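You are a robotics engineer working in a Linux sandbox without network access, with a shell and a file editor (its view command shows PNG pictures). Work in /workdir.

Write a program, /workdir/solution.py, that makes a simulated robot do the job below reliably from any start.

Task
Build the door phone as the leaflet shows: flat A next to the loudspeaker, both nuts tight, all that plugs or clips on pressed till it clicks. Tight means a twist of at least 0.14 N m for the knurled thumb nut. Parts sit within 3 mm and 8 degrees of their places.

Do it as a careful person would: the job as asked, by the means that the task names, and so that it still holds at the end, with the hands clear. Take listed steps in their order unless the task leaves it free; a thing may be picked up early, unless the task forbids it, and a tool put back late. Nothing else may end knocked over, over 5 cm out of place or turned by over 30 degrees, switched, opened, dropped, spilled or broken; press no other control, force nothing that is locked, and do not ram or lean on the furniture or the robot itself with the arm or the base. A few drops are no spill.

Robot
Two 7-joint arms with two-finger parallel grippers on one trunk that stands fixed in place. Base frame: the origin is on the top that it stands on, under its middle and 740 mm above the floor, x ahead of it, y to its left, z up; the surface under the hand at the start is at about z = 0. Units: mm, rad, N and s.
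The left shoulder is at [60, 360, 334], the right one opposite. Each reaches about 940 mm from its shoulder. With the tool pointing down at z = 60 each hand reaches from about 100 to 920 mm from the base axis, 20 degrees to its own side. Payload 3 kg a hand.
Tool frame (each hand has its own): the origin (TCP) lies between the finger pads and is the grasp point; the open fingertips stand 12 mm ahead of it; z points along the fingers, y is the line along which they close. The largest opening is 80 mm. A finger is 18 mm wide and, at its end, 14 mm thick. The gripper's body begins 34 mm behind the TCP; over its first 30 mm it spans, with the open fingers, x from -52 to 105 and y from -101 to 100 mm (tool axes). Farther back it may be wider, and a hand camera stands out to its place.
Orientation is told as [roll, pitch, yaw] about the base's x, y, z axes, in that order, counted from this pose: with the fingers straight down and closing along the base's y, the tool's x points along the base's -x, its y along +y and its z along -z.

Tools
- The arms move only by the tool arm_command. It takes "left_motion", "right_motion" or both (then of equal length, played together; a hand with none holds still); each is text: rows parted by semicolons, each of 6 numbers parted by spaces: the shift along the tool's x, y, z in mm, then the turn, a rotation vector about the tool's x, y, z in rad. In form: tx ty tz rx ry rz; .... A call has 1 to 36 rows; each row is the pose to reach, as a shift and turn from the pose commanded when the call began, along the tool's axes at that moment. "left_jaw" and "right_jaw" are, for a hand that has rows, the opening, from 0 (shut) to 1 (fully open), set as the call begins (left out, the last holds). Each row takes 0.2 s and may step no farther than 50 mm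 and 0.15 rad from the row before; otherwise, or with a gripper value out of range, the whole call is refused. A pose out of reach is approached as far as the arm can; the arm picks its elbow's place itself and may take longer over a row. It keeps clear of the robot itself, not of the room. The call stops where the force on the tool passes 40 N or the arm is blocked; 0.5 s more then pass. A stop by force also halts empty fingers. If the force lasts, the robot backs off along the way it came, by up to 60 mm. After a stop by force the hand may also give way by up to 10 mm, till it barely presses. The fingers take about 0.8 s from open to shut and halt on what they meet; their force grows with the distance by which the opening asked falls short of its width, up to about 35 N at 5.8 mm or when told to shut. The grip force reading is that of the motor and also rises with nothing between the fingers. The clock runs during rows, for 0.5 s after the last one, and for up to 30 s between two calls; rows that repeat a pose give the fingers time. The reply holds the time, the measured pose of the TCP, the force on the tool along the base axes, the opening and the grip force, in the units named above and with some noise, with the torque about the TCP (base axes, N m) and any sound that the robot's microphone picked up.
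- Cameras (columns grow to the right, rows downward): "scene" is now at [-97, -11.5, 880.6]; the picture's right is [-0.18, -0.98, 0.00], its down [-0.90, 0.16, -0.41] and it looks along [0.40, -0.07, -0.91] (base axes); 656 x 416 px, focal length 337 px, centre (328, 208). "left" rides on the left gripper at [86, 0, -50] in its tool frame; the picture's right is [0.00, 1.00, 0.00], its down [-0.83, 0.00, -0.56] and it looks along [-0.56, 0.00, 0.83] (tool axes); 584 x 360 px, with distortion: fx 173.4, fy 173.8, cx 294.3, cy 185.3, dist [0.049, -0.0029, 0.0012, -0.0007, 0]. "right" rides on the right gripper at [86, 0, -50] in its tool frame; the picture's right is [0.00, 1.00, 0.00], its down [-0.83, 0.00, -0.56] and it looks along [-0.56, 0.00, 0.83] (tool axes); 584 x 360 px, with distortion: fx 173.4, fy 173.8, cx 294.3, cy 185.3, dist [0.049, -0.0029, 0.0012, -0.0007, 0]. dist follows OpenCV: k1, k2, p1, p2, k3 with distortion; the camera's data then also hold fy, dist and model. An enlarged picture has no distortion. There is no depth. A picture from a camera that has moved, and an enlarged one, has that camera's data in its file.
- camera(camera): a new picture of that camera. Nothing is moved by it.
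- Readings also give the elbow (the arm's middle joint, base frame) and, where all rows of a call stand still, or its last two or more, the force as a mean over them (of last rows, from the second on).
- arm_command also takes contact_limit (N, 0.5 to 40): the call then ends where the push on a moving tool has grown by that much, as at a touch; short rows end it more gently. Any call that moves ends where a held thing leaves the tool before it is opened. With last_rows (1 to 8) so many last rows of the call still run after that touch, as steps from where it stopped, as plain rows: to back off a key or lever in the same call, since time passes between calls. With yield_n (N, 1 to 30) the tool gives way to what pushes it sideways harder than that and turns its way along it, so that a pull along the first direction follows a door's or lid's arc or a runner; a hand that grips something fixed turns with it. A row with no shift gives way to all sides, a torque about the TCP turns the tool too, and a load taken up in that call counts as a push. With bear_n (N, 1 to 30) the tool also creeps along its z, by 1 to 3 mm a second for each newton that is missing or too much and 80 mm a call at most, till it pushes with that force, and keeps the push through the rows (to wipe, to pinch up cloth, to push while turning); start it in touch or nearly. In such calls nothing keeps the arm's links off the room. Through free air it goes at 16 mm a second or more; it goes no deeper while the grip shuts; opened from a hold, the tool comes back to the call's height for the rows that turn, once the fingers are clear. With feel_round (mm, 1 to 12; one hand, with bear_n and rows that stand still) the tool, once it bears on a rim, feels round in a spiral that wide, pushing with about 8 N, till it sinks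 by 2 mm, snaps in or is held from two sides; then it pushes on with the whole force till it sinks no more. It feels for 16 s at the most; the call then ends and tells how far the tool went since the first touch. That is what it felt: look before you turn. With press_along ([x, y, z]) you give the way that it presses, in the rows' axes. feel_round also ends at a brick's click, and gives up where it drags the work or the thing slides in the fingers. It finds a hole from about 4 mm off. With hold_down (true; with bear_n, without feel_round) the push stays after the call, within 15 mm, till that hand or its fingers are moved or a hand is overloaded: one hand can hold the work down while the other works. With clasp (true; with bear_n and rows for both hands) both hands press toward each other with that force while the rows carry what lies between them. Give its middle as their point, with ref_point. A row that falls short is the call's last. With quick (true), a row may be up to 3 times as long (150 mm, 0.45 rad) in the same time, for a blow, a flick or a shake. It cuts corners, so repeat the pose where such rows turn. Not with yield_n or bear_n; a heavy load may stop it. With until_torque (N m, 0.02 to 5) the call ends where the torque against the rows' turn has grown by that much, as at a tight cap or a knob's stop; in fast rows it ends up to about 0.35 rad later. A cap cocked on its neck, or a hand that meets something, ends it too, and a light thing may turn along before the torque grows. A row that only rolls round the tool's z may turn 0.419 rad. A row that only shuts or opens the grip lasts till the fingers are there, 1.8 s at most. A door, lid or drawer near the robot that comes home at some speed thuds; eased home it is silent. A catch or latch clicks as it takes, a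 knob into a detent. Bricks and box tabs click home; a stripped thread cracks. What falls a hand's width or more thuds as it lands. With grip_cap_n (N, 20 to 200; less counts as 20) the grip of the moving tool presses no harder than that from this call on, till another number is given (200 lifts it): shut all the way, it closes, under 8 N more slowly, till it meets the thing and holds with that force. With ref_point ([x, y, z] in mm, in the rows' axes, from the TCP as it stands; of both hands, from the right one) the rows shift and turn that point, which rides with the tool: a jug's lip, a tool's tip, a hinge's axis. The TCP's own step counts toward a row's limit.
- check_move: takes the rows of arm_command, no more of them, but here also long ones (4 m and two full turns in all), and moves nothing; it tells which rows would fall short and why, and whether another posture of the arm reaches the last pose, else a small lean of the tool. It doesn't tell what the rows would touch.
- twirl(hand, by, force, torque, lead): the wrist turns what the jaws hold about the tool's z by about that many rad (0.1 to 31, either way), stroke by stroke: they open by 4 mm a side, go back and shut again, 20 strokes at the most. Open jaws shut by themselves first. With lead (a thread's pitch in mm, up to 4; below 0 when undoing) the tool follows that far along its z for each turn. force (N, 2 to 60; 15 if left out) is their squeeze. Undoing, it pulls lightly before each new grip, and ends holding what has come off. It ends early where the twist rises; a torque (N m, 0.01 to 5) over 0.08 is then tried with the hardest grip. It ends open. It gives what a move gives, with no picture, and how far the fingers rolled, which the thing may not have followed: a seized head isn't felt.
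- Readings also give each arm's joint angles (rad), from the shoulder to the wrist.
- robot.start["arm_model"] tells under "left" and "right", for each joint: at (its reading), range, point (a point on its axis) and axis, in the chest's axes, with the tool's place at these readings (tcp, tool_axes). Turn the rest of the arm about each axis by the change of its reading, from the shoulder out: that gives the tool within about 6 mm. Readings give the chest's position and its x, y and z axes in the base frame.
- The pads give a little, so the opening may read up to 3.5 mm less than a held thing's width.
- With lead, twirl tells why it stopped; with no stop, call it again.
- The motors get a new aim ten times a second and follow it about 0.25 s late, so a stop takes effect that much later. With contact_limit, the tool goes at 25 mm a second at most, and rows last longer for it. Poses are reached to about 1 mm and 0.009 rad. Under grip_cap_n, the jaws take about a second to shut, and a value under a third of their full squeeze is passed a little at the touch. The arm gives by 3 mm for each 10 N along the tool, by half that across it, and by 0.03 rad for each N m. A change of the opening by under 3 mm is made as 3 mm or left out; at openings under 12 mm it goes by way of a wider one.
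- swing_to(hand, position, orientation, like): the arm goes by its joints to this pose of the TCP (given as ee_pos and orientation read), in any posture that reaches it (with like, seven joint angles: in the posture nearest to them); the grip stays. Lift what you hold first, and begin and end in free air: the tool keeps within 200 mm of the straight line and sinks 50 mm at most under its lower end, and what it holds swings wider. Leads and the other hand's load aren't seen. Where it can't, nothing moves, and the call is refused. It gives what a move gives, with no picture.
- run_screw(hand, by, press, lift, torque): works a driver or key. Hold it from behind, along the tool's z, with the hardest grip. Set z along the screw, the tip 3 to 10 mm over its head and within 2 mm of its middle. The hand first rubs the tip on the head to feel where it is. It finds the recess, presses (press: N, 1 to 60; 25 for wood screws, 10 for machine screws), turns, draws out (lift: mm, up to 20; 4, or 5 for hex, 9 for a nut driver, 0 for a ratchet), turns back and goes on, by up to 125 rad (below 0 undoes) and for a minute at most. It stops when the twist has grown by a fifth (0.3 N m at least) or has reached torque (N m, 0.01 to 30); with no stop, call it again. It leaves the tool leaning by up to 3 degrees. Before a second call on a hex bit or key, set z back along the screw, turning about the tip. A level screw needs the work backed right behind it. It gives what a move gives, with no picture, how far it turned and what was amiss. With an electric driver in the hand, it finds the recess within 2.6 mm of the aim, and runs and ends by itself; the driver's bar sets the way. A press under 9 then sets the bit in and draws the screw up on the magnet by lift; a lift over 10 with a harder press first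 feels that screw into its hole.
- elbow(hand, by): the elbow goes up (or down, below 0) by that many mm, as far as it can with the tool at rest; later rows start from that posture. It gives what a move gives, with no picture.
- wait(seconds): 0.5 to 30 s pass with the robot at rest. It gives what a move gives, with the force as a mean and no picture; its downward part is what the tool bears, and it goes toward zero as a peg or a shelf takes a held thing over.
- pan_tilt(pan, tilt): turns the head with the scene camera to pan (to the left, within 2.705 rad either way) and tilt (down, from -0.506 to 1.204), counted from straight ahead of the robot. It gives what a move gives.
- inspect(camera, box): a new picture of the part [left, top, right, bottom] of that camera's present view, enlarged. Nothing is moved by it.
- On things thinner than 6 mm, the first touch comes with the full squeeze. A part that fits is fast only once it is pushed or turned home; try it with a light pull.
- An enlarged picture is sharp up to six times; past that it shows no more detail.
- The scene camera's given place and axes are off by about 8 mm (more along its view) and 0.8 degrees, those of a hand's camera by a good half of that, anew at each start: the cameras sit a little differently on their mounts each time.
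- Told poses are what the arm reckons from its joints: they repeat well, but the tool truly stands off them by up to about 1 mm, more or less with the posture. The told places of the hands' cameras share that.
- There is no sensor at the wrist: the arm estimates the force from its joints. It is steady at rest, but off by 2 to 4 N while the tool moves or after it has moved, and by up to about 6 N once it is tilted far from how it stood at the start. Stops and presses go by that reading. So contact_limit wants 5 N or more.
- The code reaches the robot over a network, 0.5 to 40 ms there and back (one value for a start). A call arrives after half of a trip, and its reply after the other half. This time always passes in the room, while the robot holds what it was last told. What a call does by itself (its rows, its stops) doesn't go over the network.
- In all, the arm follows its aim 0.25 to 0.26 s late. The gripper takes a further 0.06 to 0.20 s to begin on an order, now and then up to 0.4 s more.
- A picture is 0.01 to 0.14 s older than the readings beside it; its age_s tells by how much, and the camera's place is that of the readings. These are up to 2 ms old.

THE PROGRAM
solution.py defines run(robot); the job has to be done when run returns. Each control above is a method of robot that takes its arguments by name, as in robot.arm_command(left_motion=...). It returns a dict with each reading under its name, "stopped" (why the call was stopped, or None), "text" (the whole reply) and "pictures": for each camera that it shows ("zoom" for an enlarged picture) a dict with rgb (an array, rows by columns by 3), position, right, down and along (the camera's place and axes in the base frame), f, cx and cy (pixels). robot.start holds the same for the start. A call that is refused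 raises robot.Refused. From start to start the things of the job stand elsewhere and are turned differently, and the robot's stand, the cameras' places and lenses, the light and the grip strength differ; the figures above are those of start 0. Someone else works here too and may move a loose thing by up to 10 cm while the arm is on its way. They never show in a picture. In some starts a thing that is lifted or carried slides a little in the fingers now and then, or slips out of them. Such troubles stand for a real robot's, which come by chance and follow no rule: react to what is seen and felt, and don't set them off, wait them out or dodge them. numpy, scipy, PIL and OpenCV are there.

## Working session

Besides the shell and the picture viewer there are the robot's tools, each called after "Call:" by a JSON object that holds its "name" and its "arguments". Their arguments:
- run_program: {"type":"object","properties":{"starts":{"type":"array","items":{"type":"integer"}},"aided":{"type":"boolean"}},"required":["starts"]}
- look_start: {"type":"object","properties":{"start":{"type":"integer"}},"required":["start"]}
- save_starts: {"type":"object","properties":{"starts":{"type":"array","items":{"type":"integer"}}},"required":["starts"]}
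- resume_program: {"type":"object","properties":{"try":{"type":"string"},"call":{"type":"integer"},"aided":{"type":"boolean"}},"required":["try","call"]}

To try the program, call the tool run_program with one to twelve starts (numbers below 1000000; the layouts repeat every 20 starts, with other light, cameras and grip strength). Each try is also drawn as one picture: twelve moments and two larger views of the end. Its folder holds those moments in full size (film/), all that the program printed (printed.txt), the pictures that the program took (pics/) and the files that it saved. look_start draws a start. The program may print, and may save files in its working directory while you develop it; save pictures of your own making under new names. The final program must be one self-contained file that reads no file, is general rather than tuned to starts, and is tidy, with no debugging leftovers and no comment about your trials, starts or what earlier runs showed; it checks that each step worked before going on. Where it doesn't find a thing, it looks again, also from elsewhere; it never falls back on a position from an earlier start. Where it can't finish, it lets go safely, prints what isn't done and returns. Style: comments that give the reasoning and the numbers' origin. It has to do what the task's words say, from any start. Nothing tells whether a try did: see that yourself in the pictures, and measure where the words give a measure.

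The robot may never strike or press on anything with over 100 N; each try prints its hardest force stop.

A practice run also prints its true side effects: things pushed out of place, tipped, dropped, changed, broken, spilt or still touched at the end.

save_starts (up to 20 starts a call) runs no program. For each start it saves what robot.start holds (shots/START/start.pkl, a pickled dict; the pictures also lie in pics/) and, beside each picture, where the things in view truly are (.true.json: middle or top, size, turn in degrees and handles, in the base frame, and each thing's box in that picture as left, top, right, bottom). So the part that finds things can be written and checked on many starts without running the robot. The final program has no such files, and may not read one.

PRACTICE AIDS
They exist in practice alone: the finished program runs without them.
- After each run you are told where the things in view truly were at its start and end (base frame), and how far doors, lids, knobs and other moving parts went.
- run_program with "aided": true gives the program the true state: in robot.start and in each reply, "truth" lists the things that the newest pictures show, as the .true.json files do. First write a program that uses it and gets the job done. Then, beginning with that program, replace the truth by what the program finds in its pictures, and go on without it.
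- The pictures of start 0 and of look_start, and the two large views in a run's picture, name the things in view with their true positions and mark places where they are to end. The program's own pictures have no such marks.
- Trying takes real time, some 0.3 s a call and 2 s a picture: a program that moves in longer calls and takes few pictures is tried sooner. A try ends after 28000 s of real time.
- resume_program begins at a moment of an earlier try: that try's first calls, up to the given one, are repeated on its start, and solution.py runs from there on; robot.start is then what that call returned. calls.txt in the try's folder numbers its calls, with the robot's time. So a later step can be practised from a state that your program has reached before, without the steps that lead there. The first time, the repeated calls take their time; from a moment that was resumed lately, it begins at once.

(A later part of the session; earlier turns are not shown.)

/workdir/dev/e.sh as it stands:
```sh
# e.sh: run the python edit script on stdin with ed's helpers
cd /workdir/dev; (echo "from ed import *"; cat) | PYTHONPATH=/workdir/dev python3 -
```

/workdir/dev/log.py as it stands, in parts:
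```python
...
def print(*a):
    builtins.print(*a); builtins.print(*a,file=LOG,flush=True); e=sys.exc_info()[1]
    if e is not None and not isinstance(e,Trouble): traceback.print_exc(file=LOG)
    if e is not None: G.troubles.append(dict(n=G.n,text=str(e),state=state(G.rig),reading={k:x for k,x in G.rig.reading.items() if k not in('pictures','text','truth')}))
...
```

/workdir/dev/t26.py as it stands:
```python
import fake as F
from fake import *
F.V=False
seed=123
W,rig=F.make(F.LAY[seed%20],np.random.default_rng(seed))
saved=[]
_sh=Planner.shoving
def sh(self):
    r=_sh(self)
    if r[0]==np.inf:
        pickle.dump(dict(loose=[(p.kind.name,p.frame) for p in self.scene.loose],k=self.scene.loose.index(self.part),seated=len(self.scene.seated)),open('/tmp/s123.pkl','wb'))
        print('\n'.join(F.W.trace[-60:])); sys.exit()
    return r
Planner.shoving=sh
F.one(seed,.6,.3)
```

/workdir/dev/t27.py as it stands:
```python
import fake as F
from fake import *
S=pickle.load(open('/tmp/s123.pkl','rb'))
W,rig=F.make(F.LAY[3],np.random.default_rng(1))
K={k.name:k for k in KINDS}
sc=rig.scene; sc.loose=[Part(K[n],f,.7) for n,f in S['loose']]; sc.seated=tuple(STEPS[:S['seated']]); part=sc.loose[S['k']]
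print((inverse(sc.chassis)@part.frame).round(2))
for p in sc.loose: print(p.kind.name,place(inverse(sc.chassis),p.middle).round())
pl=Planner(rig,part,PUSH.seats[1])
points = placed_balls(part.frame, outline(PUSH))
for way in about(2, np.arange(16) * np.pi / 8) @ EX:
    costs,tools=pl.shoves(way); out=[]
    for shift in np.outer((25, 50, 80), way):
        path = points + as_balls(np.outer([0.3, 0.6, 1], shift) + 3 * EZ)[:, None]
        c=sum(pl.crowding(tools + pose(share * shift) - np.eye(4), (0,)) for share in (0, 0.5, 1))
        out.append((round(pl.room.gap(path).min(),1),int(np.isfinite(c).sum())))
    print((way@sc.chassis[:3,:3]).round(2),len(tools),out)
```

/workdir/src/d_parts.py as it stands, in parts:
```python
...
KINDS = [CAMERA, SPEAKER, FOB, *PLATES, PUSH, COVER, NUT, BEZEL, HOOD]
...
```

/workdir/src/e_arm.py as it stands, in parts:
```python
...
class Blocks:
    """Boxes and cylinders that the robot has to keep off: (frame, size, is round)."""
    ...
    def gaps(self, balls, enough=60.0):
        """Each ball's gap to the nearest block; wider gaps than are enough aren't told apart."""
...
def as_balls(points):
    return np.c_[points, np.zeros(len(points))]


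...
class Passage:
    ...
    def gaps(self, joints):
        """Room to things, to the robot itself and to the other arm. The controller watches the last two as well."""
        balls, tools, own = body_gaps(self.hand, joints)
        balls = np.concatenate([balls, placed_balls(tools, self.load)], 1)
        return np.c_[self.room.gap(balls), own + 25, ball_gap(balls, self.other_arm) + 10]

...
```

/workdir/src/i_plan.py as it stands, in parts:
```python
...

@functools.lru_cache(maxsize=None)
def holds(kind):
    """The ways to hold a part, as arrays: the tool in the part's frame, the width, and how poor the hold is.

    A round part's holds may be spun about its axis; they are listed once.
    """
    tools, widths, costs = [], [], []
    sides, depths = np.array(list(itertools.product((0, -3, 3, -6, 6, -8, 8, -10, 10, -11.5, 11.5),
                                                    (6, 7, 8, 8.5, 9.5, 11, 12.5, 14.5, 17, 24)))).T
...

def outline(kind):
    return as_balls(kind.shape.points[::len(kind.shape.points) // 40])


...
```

```bash
cd /workdir && cat src/e_arm.py
```

```text
# ---------------------------------------------------------------------------
# The arms: joints, bodies, and their distance to things
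# ---------------------------------------------------------------------------

HANDS = {"left": 1, "right": -1}
OTHER = {"left": "right", "right": "left"}
# Link lengths as arm_model gives them, each in the frame of the joint before it.
UPPER_ARM, FOREARM, WRIST = np.array([[82.5, 0, 316], [-82.5, 0, 384], [-88, 0, 207]])
LOWEST = np.array([-2.862, -1.728, -2.862, 0.105, -2.862, -0.576, -3.648])
HIGHEST = np.array([2.862, 1.728, 2.862, 3.037, 2.862, 3.124, 2.077])
# The controller gets stuck with the upper arm or forearm rolled over, and in a fully folded arm.
EASY_LOWEST = np.maximum(LOWEST, [-9, -9, -1.9, -9, -1.9, -9, -9])
EASY_HIGHEST = np.minimum(HIGHEST, [9, 9, 1.9, 2.93, 1.9, 9, 9])
FINGERTIP = 12.0  # ahead of the TCP
FULL_OPENING = 80.0
# Ways round: over the parts, ahead and away from the trunk, or back and away from the leaflet.
DETOURS = ([0, 0, 20], [0, 0, 100], [120, 0, 60], [-90, 0, 60], [120, 0, 220], [-120, 0, 180], [240, 0, 150])


def shoulder(hand):
    return np.array([60.0, 360.0 * HANDS[hand], 334.0])


def about(axis, angles):
    """Rotations about y (axis 1) or z (axis 2), one for each angle."""
    i, j = (axis + 1) % 3, (axis + 2) % 3
    result = np.zeros(np.shape(angles) + (3, 3))
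    result[..., axis, axis] = 1
    result[..., i, i] = result[..., j, j] = np.cos(angles)
    result[..., j, i] = np.sin(angles)
    result[..., i, j] = -np.sin(angles)
    return result


def wrapped(angle):
    return (angle + np.pi) % (2 * np.pi) - np.pi


def mirrored(hand, joints):
    """The left arm counts its joints 1, 3, 5 and 7 the other way round."""
    return joints * np.array([-HANDS[hand], 1] * 4)[:7]


def postures(hand, tool, count=72):
    """All joint angles that reach this pose, sampled along the last joint's range."""
    q7 = np.linspace(LOWEST[6], HIGHEST[6], count)
    wrist = tool[:3, :3] @ about(2, HANDS[hand] * q7)
    span = tool[:3, 3] - wrist @ WRIST - shoulder(hand)
    upper, fore = np.linalg.norm(UPPER_ARM), np.linalg.norm(FOREARM)
    stretched = np.arctan2(UPPER_ARM[0], UPPER_ARM[2]) - np.arctan2(FOREARM[0], FOREARM[2])
    found = []
    with np.errstate(invalid="ignore"):
        q4 = stretched + np.arccos(((span ** 2).sum(1) - upper ** 2 - fore ** 2) / (2 * upper * fore))
        in_forearm = about(1, -q4) @ UPPER_ARM + FOREARM
        in_wrist = np.einsum("nji,nj->ni", wrist, span)
        swing = np.arccos(in_forearm[:, 2] / np.hypot(in_wrist[:, 0], in_wrist[:, 2]))
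        for side in (1, -1):
            q6 = wrapped(side * swing - np.arctan2(in_wrist[:, 0], in_wrist[:, 2]) - 1.3) + 1.3
            bent = np.einsum("nij,nj->ni", about(1, q6), in_wrist)
            q5 = wrapped(np.arctan2(0, in_forearm[:, 0]) - np.arctan2(bent[:, 1], bent[:, 0]))
            top = wrist @ about(1, -q6) @ about(2, -q5) @ about(1, -q4)
            for lean in (1, -1):
                found.append(np.c_[np.arctan2(lean * top[:, 1, 2], lean * top[:, 0, 2]),
                                   lean * np.arccos(np.clip(top[:, 2, 2], -1, 1)),
                                   np.arctan2(lean * top[:, 2, 1], -lean * top[:, 2, 0]),
                                   q4, q5, q6, -HANDS[hand] * q7])
        joints = mirrored(hand, np.vstack(found))
        return joints[((joints >= EASY_LOWEST) & (joints <= EASY_HIGHEST)).all(1)]


def beads(start, end, count, radius):
    """A row of balls, as (x, y, z, radius)."""
    return np.c_[np.linspace(start, end, count), np.full(count, radius)]


def carried(origins, axes, balls):
    """Balls given in a link's frame, for many placings of that link."""
    centres = origins[..., None, :] + balls[..., :3] @ np.swapaxes(axes, -1, -2)
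    return np.concatenate([centres, np.broadcast_to(balls[..., 3:], centres.shape[:-1] + (1,))], -1)


# The gripper's body, the block on its back and its camera, as the other hand's camera shows them.
GRIPPER_BODY = np.vstack([beads([x, -91, z], [x, 91, z], 11, 12) for x in (-11, 11) for z in (-46, -85)]
                         + [beads([-40, y, -58], [-40, y, -74], 2, 14) for y in (-6, 6)]
                         + [beads([88, 0, -67], [88, 0, -67], 1, 21), beads([40, 0, -90], [65, 0, -78], 2, 10)])
FINGER_BEADS = beads([0, -55, 0], [0, 55, 0], 5, 14)  # wherever the fingertips may be

# A finger from its tip back to the body, as (z, inner face, outer face, half width); y counts from the pad.
FINGER = ((12, 0, 14, 9), (6, 0, 15, 9), (0, 0, 15, 9), (-6, 0, 15, 9), (-12, 9, 19, 10), (-22, 14, 26, 10),
          (-34, 12, 26, 10))
# Points 3 mm apart on the finger's end, and round each section farther back.
FINGER_POINTS = np.array([[x * half, inner + y * (outer - inner), z, 0] for z, inner, outer, half in FINGER
                          for x in np.linspace(-1, 1, 7 if z == FINGERTIP else 4)
                          for y in np.linspace(0, 1, 6 if z == FINGERTIP else 4)
                          if z == FINGERTIP or abs(x) == 1 or y in (0, 1)])


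def finger_balls(opening):
    one = FINGER_POINTS + np.multiply.outer(opening, [[0, 0.5, 0, 0]])
    return np.concatenate([one, one * [1, -1, 1, 1]], -2)


def finger_blocks(opening):
    return [block((2 * half, outer - inner), low, high, (0, side * (opening + inner + outer) / 2))
            for side in (-1, 1) for low, high, inner, outer, half in ((-6, 12, 0, 15, 9), (-34, -6, 4, 26, 10))]


def finger_shape(opening):
    faces = []
    for side in (-1, 1):
        items = ["dark"]
        for z, inner, outer, half in FINGER[::-1]:
            items += [rect(2 * half, outer - inner, z, (0, side * (opening + inner + outer) / 2)), "dark"]
        faces += sweep(*items)
    return Shape(faces, spacing=50)


def placed_balls(frame, balls):
    return carried(frame[..., :3, 3], frame[..., :3, :3], balls)


def arm_balls(hand, joints):
    """For rows of joint angles: balls round the upper arm, the forearm and the wrist; and the tool."""
    q = mirrored(hand, np.atleast_2d(joints))
    root = np.broadcast_to(shoulder(hand), (len(q), 3))
    turret = about(2, q[:, 0])
    upper = turret @ about(1, q[:, 1]) @ about(2, q[:, 2])
    elbow = root + upper @ UPPER_ARM
    fore = upper @ about(1, q[:, 3])
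    pivot = elbow + fore @ FOREARM
    twisted = fore @ about(2, q[:, 4])
    wrist = twisted @ about(1, q[:, 5])
    tools = np.tile(np.eye(4), (len(q), 1, 1))
    tools[:, :3, 3], tools[:, :3, :3] = pivot + wrist @ WRIST, wrist @ about(2, q[:, 6])
    inner = np.concatenate([carried(root, turret, beads([0, -70, 0], [0, 70, 0], 3, 58)),
                            carried(root, upper, beads([0, 0, 70], [0, 0, 210], 3, 58))], 1)
    middle = np.concatenate([carried(elbow, fore, beads([0, -55, 0], [0, 55, 0], 3, 58)),
                             carried(elbow, fore, beads([-82, 0, 90], [-82, 0, 170], 2, 58)),
                             carried(pivot, twisted, beads([0, 70, -160], [0, 85, -70], 3, 32))], 1)
    outer = np.concatenate([carried(pivot, twisted, beads([0, 0, 0], [0, 75, 0], 2, 52)),
                            carried(pivot, wrist, beads([-88, 0, -10], [-88, 0, 75], 3, 46))], 1)
    return inner, middle, outer, tools


# The camera's pole and the arms' columns; check_move shows that the controller keeps 100 mm from a column's axis.
TRUNK = np.vstack([beads([0, 0, 0], [0, 0, 700], 15, 45)]
                  + [beads([60, 354 * side, 25], [60, 354 * side, 225], 6, 94) for side in HANDS.values()])


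def ball_gap(a, b):
    """Least gap between two sets of balls, for each placing."""
    apart = np.sqrt(sum((a[..., :, None, k] - b[..., None, :, k]) ** 2 for k in range(3)))
    return (apart - a[..., :, None, 3] - b[..., None, :, 3]).min((-1, -2))


class Blocks:
    """Boxes and cylinders that the robot has to keep off: (frame, size, is round)."""

    def __init__(self, blocks):
        self.backs = np.array([inverse(frame)[:3] for frame, _, _ in blocks], np.float32)
        self.halves = np.array([size for _, size, _ in blocks], np.float32) / 2
        self.are_round = [is_round for _, _, is_round in blocks]

    def distance(self, k, points):
        """From one block, for points that are given as columns; below 0 inside it."""
        local, half = np.abs(self.backs[k, :, :3] @ points + self.backs[k, :, 3:]), self.halves[k, :, None]
        if self.are_round[k]:
            local[1] = np.sqrt(local[0] ** 2 + local[1] ** 2)
        beyond = (local - half)[int(self.are_round[k]):]
        return np.sqrt((np.maximum(beyond, 0) ** 2).sum(0)) + np.minimum(beyond.max(0), 0)

    def gaps(self, balls, enough=60.0):
        """Each ball's gap to the nearest block; wider gaps than are enough aren't told apart."""
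        columns = np.array(balls.reshape(-1, 4).T, np.float32, order="C")
        low, high = columns.min(1), columns.max(1)
        middle, span, reach = np.r_[(low + high)[:3] / 2, 1], (high - low)[:3] / 2, enough + high[3]
        near = (np.abs(self.backs @ middle) - np.abs(self.backs[..., :3]) @ span - self.halves < reach).all(1)
        least = np.full(columns.shape[1], reach)
        for k in np.flatnonzero(near):
            least = np.minimum(least, self.distance(k, columns[:3]))
        return least.reshape(balls.shape[:-1]) - balls[..., 3]

    def gap(self, balls, enough=60.0):
        return self.gaps(balls, enough).min(-1)


def as_balls(points):
    return np.c_[points, np.zeros(len(points))]


def shortfall(value, wanted):
    """0 from the wanted value on, 1 at nothing."""
    return np.maximum(0, 1 - value / wanted) ** 2


def body_gaps(hand, joints):
    """For rows of joint angles: the arm's balls, its tools, and how far it keeps off the robot itself."""
    inner, middle, outer, tools = arm_balls(hand, joints)
    gripper = placed_balls(tools, np.vstack([GRIPPER_BODY, beads([0, -50, 0], [0, 50, 0], 2, 15)]))
    # The controller stops at about 10 mm by these balls, but at up to 50 mm between wrist and shoulder.
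    gaps = np.min([ball_gap(outer, inner) - 35, ball_gap(gripper, inner) - 10,
                   ball_gap(np.concatenate([middle, outer, gripper], 1), TRUNK) - 10], 0)
    return np.concatenate([inner, middle, outer, gripper], 1), tools, gaps


def obstacle(hand, joints):
    """An arm as the other one has to see it: the controller gives its shoulder a wide berth."""
    balls = body_gaps(hand, joints)[0][0]
    balls[:3, 3] += 35
    return balls


def best_posture(hand, tool, room, other_arm, near=None):
    """The most relaxed posture for this pose, as (cost, joints); the cost is infinite if there is none."""
    joints = postures(hand, tool)
    margins = np.minimum(joints - LOWEST, HIGHEST - joints)
    costs = (3 * shortfall(margins, 0.35).sum(1) + 0.3 * joints[:, 2] ** 2 + 0.15 * joints[:, 4] ** 2
             + 6 * np.maximum(joints[:, 3] - 2.45, 0) ** 2 + 3 * shortfall(joints[:, 3], 1.1))
    ranks = costs if near is None else costs + (joints - near) ** 2 @ ([0.1] * 6 + [0.02])
    order, best = np.argsort(ranks), (np.inf, np.inf, None)
    # The easiest few first; where they are hemmed in, the elbow is swung farther out.
    for batch in (order[:3], order[3:36:3], order[36::6]):
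        if len(batch) and ranks[batch[0]] < best[0] - 0.2:
            balls, _, own = body_gaps(hand, joints[batch])
            gaps = np.minimum(room.gap(balls[:, :-len(GRIPPER_BODY) - 2]), ball_gap(balls, other_arm)) - 10
            # The controller's own margin is known to 10 mm only, and to try it does no harm.
            crowding = 2 * shortfall(np.minimum(gaps, own), 40) + (own < 0) * (12 - own)
            crowding[(gaps < 0) | (own < -8)] = np.inf
            best = min(best, *zip(ranks[batch] + crowding, costs[batch] + crowding, joints[batch]), key=lambda x: x[0])
    return best[1:]


def line_cost(hand, start, end, room, other_arm):
    """(cost, the posture at the start) for a straight move between two poses that are turned alike."""
    first, one = best_posture(hand, start, room, other_arm)
    second, other = best_posture(hand, end, room, other_arm, one) if first < np.inf else (first, None)
    if second == np.inf:
        return second, None
    # If the elbow or the wrist has to turn over on the way, the halfway posture is far off the line.
    astray = step_between(arm_balls(hand, (one + other) / 2)[3][0], (start + end) / 2) / np.repeat([25, 0.2], 3)
    return (0.3 * first + 0.7 * second + astray @ astray, one) if astray @ astray < 20 else (np.inf, None)


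class Passage:
    """Finds the postures that an arm has to swing to in turn, to get from one to another with what it carries."""

    def __init__(self, hand, start, end, load, room, other_arm):
        self.hand, self.load, self.room, self.other_arm = hand, load, room, other_arm
        self.ends = np.array([start, end])
        self.end_gaps = self.gaps(self.ends)

    def gaps(self, joints):
        """Room to things, to the robot itself and to the other arm. The controller watches the last two as well."""
        balls, tools, own = body_gaps(self.hand, joints)
        balls = np.concatenate([balls, placed_balls(tools, self.load)], 1)
        return np.c_[self.room.gap(balls), own + 25, ball_gap(balls, self.other_arm) + 10]

    def is_clear(self, one, other):
        joints = np.linspace(one, other, 3 + int(np.abs(other - one).max() / 0.17))
        # 30 mm are wanted. Near an end that has less, the room only has to grow, by 20 mm for each rad.
        away = np.linalg.norm(joints[:, None] - self.ends, axis=2, keepdims=True)
        return (self.gaps(joints) > np.minimum(30, (self.end_gaps - 3 + 20 * away).min(1))).all()

    def tips(self, joints):
        return arm_balls(self.hand, joints)[3][:, :3, 3]

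    def arched(self, start, end, depth):
        """A swing that isn't clear is split at a point above its straight line, so many times over at most."""
        if self.is_clear(start, end):
            return [end]
        for detour in DETOURS if depth else ():
            via, goal = (start + end) / 2, self.tips([start, end]).mean(0) + detour
            for _ in range(5):
                tips = self.tips(via + 0.001 * np.eye(8, 7))
                via = via + np.linalg.pinv((tips[:7] - tips[7]).T / 0.001) @ (goal - tips[7])
            if ((via > EASY_LOWEST + 0.05) & (via < EASY_HIGHEST - 0.05)).all() and self.is_clear(via, via):
                first = self.arched(start, via, depth - 1)
                second = first and self.arched(via, end, depth - 1)
                if second:
                    return first + second
        return None

    def roundabout(self):
        """For an arm that is hemmed in: from both ends, trees of short swings grow toward random postures."""
        trees, random = [[[end]] for end in self.ends], np.random.default_rng()
        for goal in np.clip(random.normal(self.ends.mean(0), 1.0, (1200, 7)), EASY_LOWEST + 0.1, EASY_HIGHEST - 0.1):
            branches = [min(tree, key=lambda branch: np.linalg.norm(branch[-1] - goal)) for tree in trees]
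            for k, branch in enumerate(branches):
                bud = branch[-1] + 0.6 * unit(goal - branch[-1])
                # Only the space over the table is known to be free.
                if (np.abs(self.tips(bud) - [330, 0, 400]) < [330, 650, 350]).all() and self.is_clear(branch[-1], bud):
                    branches[k] = branch + [bud]
                    trees[k].append(branches[k])
            if self.is_clear(branches[0][-1], branches[1][-1]):
                return self.shortened(branches[0] + branches[1][::-1])
        return None

    def shortened(self, route):
        """The route after its first posture, without the stops that can be passed by."""
        if len(route) == 1:
            return []
        farthest = next((k for k in range(len(route) - 1, 1, -1) if self.is_clear(route[0], route[k])), 1)
        return [route[farthest]] + self.shortened(route[farthest:])

    def route(self, effort):
        return self.arched(*self.ends, effort) if effort < 3 else self.roundabout()
```

```bash
cd /workdir && bash dev/e.sh <<'EOF'
sub('src/i_plan.py',('''def outline(kind):
    return as_balls(kind.shape.points[::len(kind.shape.points) // 40])
''','''@functools.lru_cache(maxsize=None)
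def outline(kind):
    """Points on a part's edges, and every 20 mm within it, so that no other part fits between them."""
    corners, edges = kind.shape.corners, kind.shape.points
    grid = as_balls(list(itertools.product(*(np.linspace(low, high, int(high - low) // 20 + 2)
                                             for low, high in zip(corners.min(0), corners.max(0))))))
    return np.vstack([as_balls(edges[::len(edges) // 40]), grid[Blocks(kind.blocks).gaps(grid) < 0.5]])
'''))
EOF
cd dev && python3 -c "
from lib import *
for k in KINDS: print(k.name,len(outline(k)))
" && OPENBLAS_NUM_THREADS=1 timeout 500 python3 fake.py 123 124 .6 .3 v > /tmp/f123.txt; grep -n "=====\|FAIL\|seed\|TROUBLE\|set_down\|make_room" /tmp/f123.txt | sed -n 8,70p; cat log.py; cat mk.sh
```

```text
camera module 60
loudspeaker 51
fob reader 66
name plate A 59
name plate B 59
name plate C 59
bell push 41
cover 221
thumb nut 50
lens bezel 50
rain hood 88
32:  92 TROUBLE name plate B: the name plate B isn't where it seemed to be
37: 116 ===== name plate C
42: 133 ===== bell push
45: 136 TROUBLE bell push: the bell push isn't where it seemed to be
48: 145 set_down [ 394. -281.   23.]
51: 160 set_down [391. 109.  25.]
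54: 175 set_down [ 390. -280.   25.]
57: 190 set_down [391. 110.  25.]
60: 205 set_down [ 389. -281.   25.]
63: 220 set_down [391. 109.  26.]
70: 262 ===== bell push
73: 265 make_room [ 388. -108.   15.]
77: 274 set_down [420. -11.  71.]
80: 283 make_room [ 388. -107.   15.]
82: 283 TROUBLE bell push: the bell push can't be shoved either
85: 292 set_down [ 391. -281.   26.]
91: 323 ===== bell push
95: 327 make_room [ 398. -109.   15.]
97: 327 TROUBLE bell push: the bell push can't be shoved either
100: 331 make_room [ 398. -110.   16.]
102: 331 TROUBLE bell push: the bell push can't be shoved either
105: 335 make_room [ 398. -109.   15.]
107: 335 TROUBLE bell push: the bell push can't be shoved either
110: 339 make_room [ 398. -110.   16.]
112: 339 TROUBLE bell push: the bell push can't be shoved either
115: 343 make_room [ 398. -109.   16.]
117: 343 TROUBLE bell push: the bell push can't be shoved either
120: 347 make_room [ 398. -110.   15.]
122: 347 TROUBLE bell push: the bell push can't be shoved either
125: 354 make_room [ 398. -110.   16.]
129: 363 set_down [420. -70.  70.]
132: 373 make_room [ 398. -109.   16.]
134: 373 TROUBLE bell push: the bell push can't be shoved either
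137: 377 make_room [ 398. -109.   15.]
139: 377 TROUBLE bell push: the bell push can't be shoved either
142: 381 make_room [ 398. -110.   15.]
144: 381 TROUBLE bell push: the bell push can't be shoved either
147: 385 make_room [ 398. -109.   15.]
149: 385 TROUBLE bell push: the bell push can't be shoved either
152: 389 make_room [ 398. -109.   15.]
154: 389 TROUBLE bell push: the bell push can't be shoved either
157: 396 make_room [ 398. -109.   16.]
161: 406 set_down [391. -11.  73.]
164: 416 make_room [ 398. -109.   16.]
166: 416 TROUBLE bell push: the bell push can't be shoved either
169: 420 make_room [ 398. -110.   16.]
171: 420 TROUBLE bell push: the bell push can't be shoved either
174: 424 make_room [ 398. -109.   15.]
176: 424 TROUBLE bell push: the bell push can't be shoved either
179: 428 make_room [ 398. -109.   16.]
181: 428 TROUBLE bell push: the bell push can't be shoved either
184: 432 make_room [ 398. -109.   16.]
186: 432 TROUBLE bell push: the bell push can't be shoved either
189: 439 make_room [ 398. -110.   16.]
193: 448 set_down [421. -11.  71.]
196: 460 make_room [ 398. -110.   15.]
198: 460 TROUBLE bell push: the bell push can't be shoved either
201: 464 make_room [ 397. -109.   15.]
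203: 464 TROUBLE bell push: the bell push can't be shoved either
206: 468 make_room [ 398. -109.   16.]
208: 468 TROUBLE bell push: the bell push can't be shoved either
211: 472 make_room [ 398. -110.   15.]
213: 472 TROUBLE bell push: the bell push can't be shoved either
# dev wrapper: logs, records views, saves states for resume
import pickle,time,traceback
np.set_printoptions(precision=2,suppress=True,linewidth=170)
class G: troubles=[]; moves=[]; n=0; views=[]; states={}; truth=[]; t0=time.time(); depth=0; rig=None; picture=None
RESUME=globals().get('RESUME'); LIMIT=globals().get('LIMIT',99)
import builtins,sys
LOG=open('log.txt','w')
def say(*a): builtins.print('%4d %4.0f'%(G.n,G.rig.reading['time_s']),'  '*G.depth+' '.join(str(x) for x in a),flush=True,file=LOG)
def print(*a):
    builtins.print(*a); builtins.print(*a,file=LOG,flush=True); e=sys.exc_info()[1]
    if e is not None and not isinstance(e,Trouble): traceback.print_exc(file=LOG)
    if e is not None: G.troubles.append(dict(n=G.n,text=str(e),state=state(G.rig),reading={k:x for k,x in G.rig.reading.items() if k not in('pictures','text','truth')}))
_call=Rig.call
def _c(self,name,**a):
    G.n+=1
    try: r=_call(self,name,**a)
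    except Refused as t:
        if name=='swing_to': say('REFUSED swing',a['hand'][0],np.round(a['position']),np.round(a['like'],2),str(t)[41:70] if 'no way there' not in str(t) else '')
        else: say('REFUSED',str(t)[:150])
        G.moves.append((G.n,name,a,str(t)))
        raise
    if name!='inspect': G.moves.append((G.n,name,a,{k:x for k,x in self.reading.items() if k not in('pictures','text','truth')}))
    if name=='inspect': G.picture=r['pictures']['zoom']; G.truth=r.get('truth') or []
    extra=[l for l in r['text'].split('\n') if not l.startswith(('left_','right_','chest','head ','time','stops so')) and 'joints allow' not in l and name!='inspect']
    if extra:
        h=a.get('hand') or ('left' if 'left_motion' in a else 'right')
        say('>',name[:5],h[0],self.tool(h)[:3,3].round(1),'F',self.force(h),' / '.join(extra).replace('the force on the tool changed by as much as was asked; the commanded pose now lies on the row\'s line','TOUCH')[:260])
    return r
Rig.call=_c
_view=Rig.view
def _v(self,camera,point,half):
    v=_view(self,camera,point,half); P=dict(G.picture); P['rgb']=cv2.imencode('.jpg',P['rgb'],[1,97])[1]
    G.views.append(dict(n=G.n,camera=camera,point=point,half=half,picture=P,frame=v.frame,truth=G.truth,reading={k:x for k,x in self.reading.items() if k not in('pictures','text','truth')},state=state(self)))
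    return v
Rig.view=_v
def pp(p): return None if p is None else dict(p.__dict__,kind=KINDS.index(p.kind))
def state(rig):
    s=rig.scene
    return dict(chassis=s.chassis,leaflet=s.leaflet,loose=[pp(p) for p in s.loose],seated=[(KINDS.index(k),x) for k,x in s.seated],held=pp(rig.held),corr=dict(rig.corrections),gains=dict(rig.gains),lost_at=s.lost_at,failed=list(s.failed))
def restore(rig,d):
    s=rig.scene; P=lambda p:None if p is None else Part(**dict(p,kind=KINDS[p['kind']]))
    s.chassis,s.leaflet,s.loose,s.seated,rig.held,rig.corrections=d['chassis'],d['leaflet'],[P(p) for p in d['loose']],tuple((KINDS[k],x) for k,x in d['seated']),P(d['held']),d['corr']
    rig.gains=d.get('gains') or {h:np.ones(3,np.float32) for h in HANDS}
    s.lost_at,s.failed=d['lost_at'],[f for f in d['failed'] if len(f)==2]
def terr(p):
    n={'name plate A':'red','name plate B':'yellow','name plate C':'teal'}.get(p.kind.name,p.kind.name); c=[t for t in G.truth if n in t['name']]
    if not c: return ''
    t=min(c,key=lambda t:np.linalg.norm(p.middle-t['centre'])); yaw=np.degrees(np.arctan2(p.frame[1,0],p.frame[0,0]))
    return 'err%s tilt %d/%d'%((p.middle-t['centre']).round(1),np.degrees(np.arccos(np.clip(p.frame[2,2],-1,1))),t['tilt'])+(' yaw %d/%d'%(yaw,t['yaw']) if p.kind.symmetry else '')
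def wrap(name,after=None,before=None):
    f=globals()[name]
    def g(*a,**k):
        x=before(*a,**k) if before else None
        r=f(*a,**k)
        if after: after(r,x,*a,**k)
        return r
    globals()[name]=g
def mark(rig,*a,**k): G.states[G.n]=state(rig)
wrap('look_at',lambda r,x,rig,hand,part,afresh:say('look',hand[0],afresh,r,'%.2f'%part.score,part.middle.round(1),'moved %.1f'%np.linalg.norm(part.middle-x),terr(part)),lambda rig,hand,part,afresh:part.middle)
wrap('measure_hold',lambda r,x,rig,view:say('hold %.2f'%rig.held.score,'change',step_between(inverse(x),inverse(rig.held.hold)),terr(rig.held)),lambda rig,view:rig.held.hold)
wrap('measure_chassis',lambda r,x,rig,view:say('chassis',rig.scene.chassis[:3,3],'change',step_between(x,rig.scene.chassis)[:3],'%.2f/%d'%(G.fit.found,G.fit.length)),lambda rig,view:rig.scene.chassis)
wrap('track',lambda r,x,*a,**k:setattr(G,'fit',r))
wrap('close_on',lambda r,x,rig,part,pick:say('gripped',pick.hand[0],'w%.1f/%d'%(rig.opening(pick.hand),pick.width),'open +%.1f'%(pick.opening-pick.width),'lean %d/%d'%(np.degrees(lean(rig.tool(pick.hand))),np.degrees(lean(pick.hold))),pick.hold[:3,3]))
wrap('insert',lambda r,x,rig,home:say('inserted',r,(rig.tool(rig.held.hand)-home)[:3,3],'miss',*G.miss[-4:]))
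wrap('tighten',lambda r,x,*a:say('tight',r))
wrap('sits_right',lambda r,x,rig,hand,part,seat:say('SITS',r,'%.2f'%part.score,place(inverse(rig.scene.seat_frame(seat)),part.frame[:3,3]),terr(part)))
wrap('survey',lambda r,x,sc,*a,**k:say('survey: missing',[k.name for k in missing_kinds(G.rig)],'low',[(p.kind.name,round(float(p.score),2)) for p in sc.loose if p.score<.5]))
for _n in ('take','carry_on','hunt'): wrap(_n,None,mark)
for _n in ('take','set_down','hand_over','seat_part','hunt','press_home','make_room','unscrew'): wrap(_n,None,lambda rig,*a,_n=_n,**k:say('==',_n,a[0].kind.name if a and hasattr(a[0],'kind') else '','(%ds)'%(time.time()-G.t0)))
_feel=Rig.feel
def _f(self,hand,target,*a,**k):
    r=_feel(self,hand,target,*a,**k); G.miss.append((self.tool(hand)-target)[:2,3].round(1)); return r
Rig.feel=_f; G.miss=[]
_press=Rig.press
def _p(self,hand,free,force,home):
    _press(self,hand,free,force,home); say('pressed',force,'F',self.force(hand)-free,'left %.1f'%(self.tool(hand)[2,3]-home[2,3]))
Rig.press=_p
_build=build_in
def build_in(rig,kind,seat):
    if (kind,seat) in rig.scene.seated: return
    if len(rig.scene.seated)>=LIMIT: raise Trouble('limit')
    _build(rig,kind,seat)
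_init=Rig.__init__; _ready=get_ready
def _i(self,robot,scene):
    G.rig=self
    if not RESUME: return _init(self,robot,scene)
    D=pickle.load(open('/workdir/runs/%s/log.pkl'%RESUME[0],'rb')); G.n=RESUME[1]
    self.robot,self.scene,self.reading,self.held,self.clicks=robot,scene,robot.start,None,0
    self.lenses,self.told_mounts=D['lenses'],D['told']; restore(self,D['states'][RESUME[1]])
Rig.__init__=_i
def get_ready(rig):
    if not RESUME: _ready(rig)
_run=run
def run(robot):
    try: _run(robot)
    finally:
        pickle.dump(dict(troubles=G.troubles,moves=G.moves,views=G.views,states=G.states,lenses=G.rig.lenses,told=G.rig.told_mounts),open('log.pkl','wb')); say('end (%ds) cpu %ds %dMB'%(time.time()-G.t0,time.process_time(),__import__('resource').getrusage(0).ru_maxrss//1024))
# mk.sh [LIMIT] [RUN CALL]: build solution.py with the dev wrapper
cd /workdir; echo "LIMIT=${1:-99}" > /tmp/opt.py; [ -n "$2" ] && echo "RESUME=('$2',$3)" >> /tmp/opt.py
python3 dev/build.py /tmp/opt.py dev/log.py $EXTRA && python3 -m pyflakes solution.py 2>/dev/null | head; wc -l solution.py
```

```bash
cd /workdir && cat src/j_look.py
```

```text
# ---------------------------------------------------------------------------
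# Close looks: at a part that lies, at a part in the hand, and at the chassis
# ---------------------------------------------------------------------------

PRINT_GRAIN = 0.2  # mm a pixel in the picture of a plate's lettering


@functools.lru_cache(maxsize=None)
def inked_word():
    """The word FLAT where it stands on a plate's top of 22 x 6 mm."""
    ink = np.zeros((round(6 / PRINT_GRAIN), round(22 / PRINT_GRAIN)), np.uint8)
    for stroke in np.round(16 * ((LETTERING.reshape(-1, 2, 2) + [11, 3]) / PRINT_GRAIN - 0.5)).astype(np.int32):
        cv2.polylines(ink, [stroke], False, 255, 2, cv2.LINE_AA, 4)
    return cv2.GaussianBlur(np.float32(ink), (0, 0), 1.3)


def legibility(frame, view):
    """How well a plate's top reads as FLAT in that frame, and with the plate turned end for end."""
    top = place(frame, [0, 0, 25])
    if view.scale(top) * frame[:3, 2] @ unit(view.eye - top) < 1.2:
        return np.zeros(2)
    along, up = np.meshgrid(*(np.arange(PRINT_GRAIN / 2 - half, half, PRINT_GRAIN) for half in (11.6, 4)))
    patch = view.sample(view.project(place(frame, np.stack([-up, along, 25 + 0 * up], -1))))
    # The print is light on the dark plates and dark on the yellow one.
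    level = patch.mean(-1)
    ink = np.abs(level - np.median(level))
    return np.array([cv2.matchTemplate(ink, np.ascontiguousarray(inked_word()[::way, ::way]),
                                       cv2.TM_CCOEFF_NORMED).max() for way in (1, -1)])


def bore_shade(frame, view, end):
    """The brightness in the middle of a nut's end, as a share of that round it."""
    x, y = np.meshgrid(*[np.arange(-7, 7.1, 0.25)] * 2)
    level = view.sample(view.project(place(frame, np.stack([x, y, end + 0 * x], -1)))).mean(-1)
    level, radius = cv2.GaussianBlur(level, (0, 0), 3), np.hypot(x, y)
    return (level[radius < 2.5].min() + 5) / (np.percentile(level[(radius > 4.5) & (radius < 7)], 25) + 5)


def righted(kind, frame, view):
    """The frame, turned end for end if a name plate's lettering or a nut's bore says so."""
    if kind in PLATES:
        straight, turned = legibility(frame, view)
        if turned > max(straight + 0.08, 0.4):
            return frame @ pose(axes=about(2, np.pi))
    elif kind is NUT:
        facing = frame[:3, 2] @ unit(view.eye - place(frame, kind.shape.middle))
        # Only the foot has a bore. It reads about 0.3, and the plain top 0.85 and more.
        if abs(facing) > 0.35 and (bore_shade(frame, view, 15 * (facing > 0)) < 0.7) == (facing > 0):
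            return frame @ pose(15 * EZ, about(0, np.pi))
    return frame


def refitted(scene, part, view):
    """The part fitted anew from where it was last seen."""
    view.explain(view.screens)
    starts = part.frame, sharpened(part.kind.shape, view, part.frame)
    return max((settled(scene, part.kind, start, view) for start in starts), key=lambda fitted: fitted.score)


def fitted_in_phone(scene, kind, frame, view):
    """A part that stands in the phone, fitted by those of its edges that the phone doesn't hide."""
    phone = [(assembly(scene.seated), scene.chassis)] * (kind is not COVER)
    fit = fit_edges(kind.shape, frame, view, leeway(frame, np.eye(3), [1.5] * 3, [0.05] * 3), screens=phone)
    return Part(kind, righted(kind, fit.frame, view), fit.found - 0.1)


def look_at(rig, hand, part, afresh):
    """Bring a lying part's frame up to date; tells whether it is still about there.

    Afresh, all its attitudes are tried again, and its neighbours are measured too.
    """
    scene, kind = rig.scene, part.kind
    view = rig.view(hand, part.middle, min(kind.shape.radius + (30 if afresh else 15), 130))
    others = [other for other in scene.loose if other is not part]
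    options = [refitted(scene, part, view)]
    if afresh or options[0].score < part.score - 0.15:
        options += search(scene, [view], [kind], part.middle, (0, 0), others)
    if scene.over_phone(part.middle):
        options.append(fitted_in_phone(scene, kind, part.frame, view))
    best = max(options, key=lambda option: option.score)
    if best.score < LIKELY:
        return False
    part.frame, part.score = spun_toward(kind, righted(kind, best.frame, view), part.frame[:3, 0]), best.score
    for other in others:
        if afresh and showing([view], other.middle, 5):
            again = refitted(scene, other, view)
            other.frame = again.frame if again.score > 0.55 else other.frame
    return True


def measure_hold(rig, view):
    """Fit the held part to a picture of its own hand's camera. It may have slid or turned between the pads."""
    part = rig.held
    shape, tool = part.kind.shape, rig.tool(part.hand)
    expected = tool @ inverse(part.hold)
    middle = place(expected, shape.middle)
    sight = unit(np.cross(tool[:3, 1], np.cross(middle - view.eye, tool[:3, 1])))
    frames = [shifted(turned_about(expected, tool[:3, 3], angle * tool[:3, 1]), depth * sight)
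              for angle in np.arange(-6, 7) * min(0.08, 3 / shape.radius) for depth in range(-12, 13, 3)]
    # Across the pads it can be off only by what the camera is.
    shifts = [along * np.cross(sight, tool[:3, 1]) + across * tool[:3, 1]
              for along in np.arange(-12, 12.1, 0.5) for across in (0, -0.7, 0.7, -1.4, 1.4)]
    view.explain(view.screens)
    starts = [expected] + [frame for _, frame in best_placings(shape, view, frames, np.array(shifts), 3, 0.4)]
    # The pads centre the part and square it; only in their own plane is it free.
    fits = [fit_edges(shape, start, view, leeway(start, tool[:3, :3], [2, 0.5, 2], [0.015, 0.1, 0.015]))
            for start in starts]
    unturned = leeway(expected, tool[:3, :3], [1, 0.5, 1], [0.01, 0.002, 0.01])
    fits += [fit_edges(shape, expected, view, unturned, reaches) for reaches in ((2.5, 1.2, 0.7), (0.9, 0.7))]

    def merit(fit):
        """Mostly it hasn't moved, and a small turn or a shift along the sight shows only faintly."""
        step = step_between(expected, fit.frame)
        return fit.found - min(0.015 * np.linalg.norm(step[:3]), 0.05) - min(3 * np.linalg.norm(step[3:]), 0.04)

    fit = max(fits, key=merit)
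    if fit.found < 0.4:
        raise Trouble(f"the {part.kind.name} doesn't sit in the fingers as it should")
    part.frame, part.score = righted(part.kind, fit.frame, view), fit.found
    part.hold = inverse(part.frame) @ tool
    view.screens.append((shape, part.frame))


def look_in_hand(rig):
    part = rig.held
    middle = place(rig.tool(part.hand) @ inverse(part.hold), part.kind.shape.middle)
    measure_hold(rig, rig.view(part.hand, middle, part.kind.shape.radius + 12))


def measure_chassis(rig, view):
    """Bring the chassis' frame up to date: its board lies loose, and each posture of an arm errs differently."""
    scene = rig.scene
    view.explain(view.screens)
    # The wider the search, the more millimetres of edge it takes to rule out a chance match.
    for reach, least in ((4, 50), (25, 120), (110, 200)):
        fit = track(assembly(scene.seated), levelled(scene.chassis), view, reach, 1.5)
        if fit.found > 0.5 and fit.length > least:
            scene.chassis = fit.frame
            return
    raise Trouble("the chassis isn't where it was")


def watch(rig, point, distance):
    """Bring a camera over a place; returns the hand, which is the one that gets there most easily."""
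    room, options = Blocks(rig.scene.blocks()), []
    for hand, yaw, angle, (tip, roll) in itertools.product(
            HANDS, np.arange(-2, 3) * np.pi / 4, (0.3, 0.6), ((0, 0), *itertools.product((0.4, 0.8), (0, 0.4, -0.4)))):
        tool = aimed(rig, hand, point, distance, turn(EY * tip) @ turn(EX * roll) @ turn(EZ * yaw) @ DOWN, angle)
        sight = point - place(tool, rig.camera_mount(hand)[:3, 3])
        far = np.linalg.norm(rig.tool(hand)[:3, 3] - tool[:3, 3]) / 500
        if room.gap(placed_balls(tool, np.vstack([GRIPPER_BODY, FINGER_BEADS]))) > 20:
            options.append((2 * angle_between(sight, -EZ) + 0.2 * abs(yaw) + far + 9 * (tool[2, 3] < 90), hand, tool))
    cost, best = cheapest(np.array([option[0] for option in options]),
                          lambda k: (rig.posture(*options[k][1:], room)[0], options[k][1:]))
    if cost == np.inf:
        raise Trouble(f"neither camera gets a view of {point.round()}")
    rig.travel(*best)
    return best[0]
```

```bash
cd /workdir/dev && sed -n 68,100p /tmp/f123.txt; OPENBLAS_NUM_THREADS=1 python3 t26.py >/dev/null; OPENBLAS_NUM_THREADS=1 python3 t27.py | sed 's/np.float64//g'
```

```text
 252 gripped left lean 82/0 open +10.0
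 254 seat_part
 262 ===== bell push
 262 take
 264 MOVED bell push [ 388. -108.   15.] -> [ 388. -108.   15.]
 265 make_room [ 388. -108.   15.]
 265 take
 272 gripped left lean 15/14 open +9.0
 274   now [ 388. -108.   15.]
 274 set_down [420. -11.  71.]
 280 toppled
 280 take
 283 make_room [ 388. -107.   15.]
 283   now [ 388. -108.   15.]
 283 TROUBLE bell push: the bell push can't be shoved either
 283 take
 290 gripped left lean 15/105 open +12.0
 292 set_down [ 391. -281.   26.]
 298 take
 305 gripped left lean 0/90 open +12.0
 307 hand_over
 314 gripped right lean 51/0 open +10.0
 316 seat_part
 323 ===== bell push
 323 hunt
 325 MOVED bell push [ 388. -108.   15.] -> [ 398. -109.   15.]
 325 take
 327 make_room [ 398. -109.   15.]
 327   now [ 398. -109.   15.]
 327 TROUBLE bell push: the bell push can't be shoved either
 327 hunt
 329 take
 331 make_room [ 398. -110.   16.]
[[ -0.    -0.32   0.95  24.13]
 [ -0.01  -0.95  -0.32 101.98]
 [  1.    -0.01   0.     6.31]
 [  0.     0.     0.     1.  ]]
lens bezel [407.  73.  -4.]
thumb nut [171. 146.   8.]
thumb nut [275. 104.   7.]
rain hood [-276.  145.   26.]
bell push [346.  29.   7.]
bell push [36. 98.  6.]
cover [-60. 130.  49.]
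[-0.  1. -0.] 168 [((2.9), 0), ((2.9), 0), ((2.9), 0)]
[-0.39  0.92 -0.  ] 160 [((2.9), 0), ((2.9), 0), ((2.9), 0)]
[-0.71  0.71 -0.  ] 174 [((2.9), 0), ((2.9), 0), ((2.9), 0)]
[-0.92  0.38 -0.  ] 176 [((2.9), 0), ((2.9), 0), ((2.9), 0)]
[-1. -0. -0.] 146 [((2.9), 0), ((2.9), 0), ((2.9), 0)]
[-0.92 -0.39 -0.  ] 178 [((2.9), 0), ((2.9), 0), ((2.9), 0)]
[-0.71 -0.71  0.  ] 176 [((2.9), 0), ((2.9), 0), ((-2.1), 0)]
[-0.38 -0.92  0.  ] 148 [((2.9), 0), ((2.9), 0), ((-4.7), 0)]
[ 0. -1.  0.] 168 [((2.9), 0), ((2.0), 0), ((-5.1), 0)]
[ 0.39 -0.92  0.  ] 160 [((2.9), 0), ((2.9), 0), ((-4.7), 0)]
[ 0.71 -0.71  0.  ] 174 [((2.9), 0), ((2.9), 0), ((-2.1), 0)]
[ 0.92 -0.38  0.  ] 176 [((2.9), 0), ((2.9), 0), ((2.9), 0)]
[1. 0. 0.] 146 [((2.9), 0), ((2.9), 0), ((2.9), 0)]
[0.92 0.39 0.  ] 178 [((2.9), 0), ((2.9), 0), ((2.9), 0)]
[ 0.71  0.71 -0.  ] 176 [((2.9), 0), ((2.9), 0), ((2.9), 0)]
[ 0.38  0.92 -0.  ] 148 [((2.9), 0), ((2.9), 0), ((2.9), 0)]
```

```bash
cd /workdir && cat src/h_find.py
```

```text
# ---------------------------------------------------------------------------
# Finding the parts
# ---------------------------------------------------------------------------

# Scores of a match. From near, a part gets 0.45 and more; from afar, a faint one 0.37; chance gives up to 0.4.
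CERTAIN, LIKELY, FAINT, POSSIBLE = 0.6, 0.42, 0.36, 0.3


def grounded(kind, axes):
    """The frame of a part with these axes that stands on z = 0 with its middle over the origin."""
    return pose(np.r_[-axes[:2] @ kind.shape.middle, -(kind.shape.corners @ axes[2]).min()], axes)


@functools.lru_cache(maxsize=None)
def attitudes(kind, leaning):
    """The ways in which a part can lie on a level top, or lean on something."""
    ups = np.array(kind.rests)
    if leaning and kind.symmetry == 0:
        ups = about(1, np.linspace(0, np.pi, 13)) @ EZ
    elif leaning:
        ups = spread_directions(130)
        ups = ups[(ups[:, 1] >= 0) | (kind.symmetry == 1)]
        # The cover is too broad to end up on edge.
        ups = ups[(ups[:, 2] > 0.93) | (kind is not COVER)]
    # Steps in yaw move the part's rim by about 5 mm.
    turns = 24 if leaning and kind is not COVER else max(36, int(kind.shape.radius * 1.2))
    frames = []
    for up in ups:
        count = turns if abs(up[2]) < 0.99 else turns // kind.symmetry if kind.symmetry else 1
        frames += [grounded(kind, turn(EZ * 2 * np.pi * k / turns) @ shortest_turn(up, EZ)) for k in range(count)]
    return np.array(frames)


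def turned_about(frame, point, vector):
    return pose(point + turn(vector) @ (frame[:3, 3] - point), turn(vector) @ frame[:3, :3])


def sharpened(shape, view, frame):
    """A coarse guess, improved by trying the attitudes and places round it."""
    for angle in (0.14, 0.07):
        vectors = np.array(list(itertools.product((0, -1, 1), repeat=3))) * min(angle, 3 / shape.radius)
        frames = [turned_about(frame, place(frame, shape.middle), vector) for vector in vectors]
        frame = best_placings(shape, view, frames, grid_shifts(2.1, 0.7), 1)[0][1]
    return frame


def stem_contrast(frame, view):
    """How much brighter a bell push's body is than its stem, as a logarithm; a low figure if the stem is hidden."""
    marks, _, paints = stencil(PUSH.shape, ((view.eye - frame[:3, 3]) @ frame[:3, :3] @ SIGHT_LINES.T).argmax())
    levels = view.sample(view.project(place(frame, marks[None, EDGE_MARKS:EDGE_MARKS + FACE_MARKS])))[0].mean(-1) + 30
    stem = paints[:FACE_MARKS] == PAINT_MAP["dark"]
    return np.log(np.percentile(levels[~stem], 85) / np.median(levels[stem])) if 0 < stem.mean() < 1 else 0.2


def judged(scene, kind, frame, view, slack):
    """The part fitted to the picture from that first guess, scored by its edges and its paints."""
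    fit = fit_edges(kind.shape, frame, view, slack, (2.0, 1.2, 0.7), scene.nests_under(place(frame, kind.shape.middle)))
    # A stripe has a part's sides but not its ends. A real part has half of its share or more in every direction.
    found = min(fit.found, 0.1 + 1.6 * fit.weakest)
    # A side that shows few edges fits almost anything, so few edges count for less.
    doubt = 3 * kind.shape.radius
    edges = (found * fit.length + 0.3 * doubt) / (fit.length + doubt)
    painted = stencil_scores(kind.shape, view, fit.frame[None], grid_shifts(1, 0.5), 0.65).max()
    # Any grey streak could pass for chrome, but a real push shows a contrast of 0.65 or more to its black stem.
    flatness = np.clip(0.65 - stem_contrast(fit.frame, view), 0, 1) if kind is PUSH else 0
    return Part(kind, fit.frame, 0.65 * edges + 0.35 * painted - 0.3 * flatness)


def lowered(kind, frame, view, level):
    """The frame slid along the line of sight, so that its picture stays the same, till it touches that level."""
    sight = place(frame, kind.shape.middle) - view.eye
    return shifted(frame, sight * (level - place(frame, kind.shape.corners)[:, 2].min()) / sight[2])


def rests_of(kind):
    """The part's ways of lying, each as (its rank, the direction that is up in it)."""
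    rests = list(enumerate(kind.rests))
    return rests + [(number, -rest) for number, rest in rests if kind.symmetry == 2 and not rest[2]]


def nearest_rest(kind, frame):
    rests = rests_of(kind)
    if kind.symmetry == 0:
        rests = [(number, rest if rest[2] else unit(frame[2, :3] * [1, 1, 0])) for number, rest in rests]
    return max(rests, key=lambda rest: rest[1] @ frame[2, :3])


def settled(scene, kind, frame, view):
    """The part fitted freely, or, if that does about as well, as lying flat on the board or the table."""
    free = judged(scene, kind, frame, view, leeway(frame, np.eye(3), [4, 4, 3], [0.15] * 3))
    number, up = nearest_rest(kind, free.frame)
    tilt, options = angle_between(up, free.frame[2, :3]), [free]
    # A free fit always gains a little by chance, and most parts lie in their usual way.
    free.score -= 0.04 if tilt > 0.13 else 0.08
    if tilt < 0.35 and not scene.over_phone(free.middle):
        flat = turned_about(free.frame, free.middle, turn_vector(shortest_turn(free.frame[:3, :3] @ up, EZ)))
        for level in (0, BOARD_TOP):
            start = lowered(kind, flat, view, level)
            # On the board its middle has to be over it; on the table no part of it may be in the board.
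            if (scene.level(place(start, kind.shape.middle), 3) if level
                    else not scene.level(place(start, kind.shape.corners), -5).any()):
                slack = leeway(start, np.eye(3), [3, 3, 0.4], [0.001, 0.001, 0.1])
                options.append(judged(scene, kind, start, view, slack))
    part = max(options, key=lambda option: option.score)
    part.score -= 0.04 * (number > 0)
    return part


def showing(views, point, margin):
    """The views that show the point with so many mm to spare, the nearest first."""
    return sorted((view for view in views if view.inside(view.project(point), margin * view.scale(point))),
                  key=lambda view: np.linalg.norm(view.eye - point))


def paint_area(view, paint, point, radius):
    """Square millimetres of that paint near the point that nothing known explains."""
    maps, shrink = view.cues(point, 0.65)
    scale = view.scale(point) * shrink
    (left, top), reach = (view.project(point) * shrink).astype(int) + MARGIN, int(radius * scale)
    patch = maps[PAINT_MAP[paint], max(top - reach, 0):top + reach, max(left - reach, 0):left + reach]
    return cv2.erode(np.uint8(patch > 150), np.ones((3, 3))).sum() / scale ** 2


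def distrust(mistaken, kind, frame):
    """What to take off the score of a match, if a hand has come there in vain before."""
    middle = place(frame, kind.shape.middle)
    return 0.1 * sum(part.kind is kind and np.linalg.norm(part.middle - middle) < 15 for part in mistaken)


def sightings_of(scene, kind, views, spots, pitch, leaning, mistaken):
    """The likeliest places of that kind of part round these spots, each fitted."""
    radius, guesses = kind.shape.radius, []
    step = 2.5 if leaning or radius > 40 else 1.5
    for spot in spots:
        middle = spot + 12 * EZ
        for view in showing(views, middle, -pitch / 2)[:1]:
            if paint_area(view, kind.paint, middle, pitch / 2 + (0 if leaning else 0.6 * radius)) > 8:
                frames = attitudes(kind, leaning) + pose(spot) - np.eye(4)
                shifts = grid_shifts(pitch / 2 + 1, step)
                guesses += [(score - distrust(mistaken, kind, frame), frame, view)
                            for score, frame in best_placings(kind.shape, view, frames, shifts, 6, step / 2.3)]
    parts, tried = [], []
    for score, frame, view in sorted(guesses, key=lambda guess: -guess[0]):
        middle = place(frame, kind.shape.middle)
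        rivals = [up for other, up in tried if np.linalg.norm(middle - other) < 12]
        # Each place gets a few fits, in attitudes that differ.
        if (score > 0.28 and len(rivals) < 4 and all(up @ frame[:3, 2] < 0.97 for up in rivals)
                and len(tried) < 4 * (len(kind.seats) + 1)):
            tried.append((middle, frame[:3, 2]))
            parts.append(settled(scene, kind, sharpened(kind.shape, view, frame) if leaning else frame, view))
            parts[-1].score -= distrust(mistaken, kind, parts[-1].frame)
    return parts


def overlap(one, other):
    """Do two parts claim the same space?"""
    def inside(part, host):
        points = as_balls(place(part.frame, part.kind.shape.points[::5]))
        return (Blocks(placed_blocks(host.frame, host.kind.blocks)).gaps(points) < 1).mean()
    return max(inside(one, other), inside(other, one)) > 0.15


def search(scene, views, wanted, centre, reach, known, mistaken=(), least=LIKELY, anywhere=False):
    """Look for parts of the wanted kinds, within reach (x, y) of a place, apart from the known ones."""
    pitch = 36
    spots = centre + grid_shifts(max(reach), pitch)
    # The robot's own feet are left out: their bolts could pass for parts.
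    spots = [scene.ground(spot) for spot in spots
             if (np.abs(spot - centre)[:2] <= reach).all() and ball_gap(as_balls([spot]), TRUNK) > 5]
    fixed = [(LEAFLET, scene.leaflet)] + [(kind.shape, scene.seat_frame(seat)) for kind, seat in scene.seated]
    found = []
    # The most telling parts come first, so that what they cover can't mislead the search for the rest.
    for kind in (*PLATES, FOB, SPEAKER, CAMERA, COVER, BEZEL, NUT, HOOD, PUSH):
        count, sightings = wanted.count(kind), []
        # A poor match of a part lying flat may be a good one of that part leaning.
        for leaning, enough in ((False, CERTAIN), (True, least)):
            if not count:
                break
            # Nests, sockets and print could pass for the colourless parts; the vivid ones may stand in nests.
            plain = kind.paint in ("dark", "steel", "chrome") and not anywhere
            fixture = [(FIXTURE, scene.chassis), (CAPTION, scene.chassis)] * plain
            for view in views:
                view.explain(fixed + fixture + view.screens + [(p.kind.shape, p.frame) for p in [*known, *found]])
            sightings += sightings_of(scene, kind, views, spots, pitch, leaning, mistaken)
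            for part in sorted(sightings, key=lambda part: -part.score):
                if count and part.score > enough and not any(overlap(part, other) for other in [*known, *found]):
                    found.append(part)
                    count -= 1
    for view in views:
        view.forget_cues()
    return found
```

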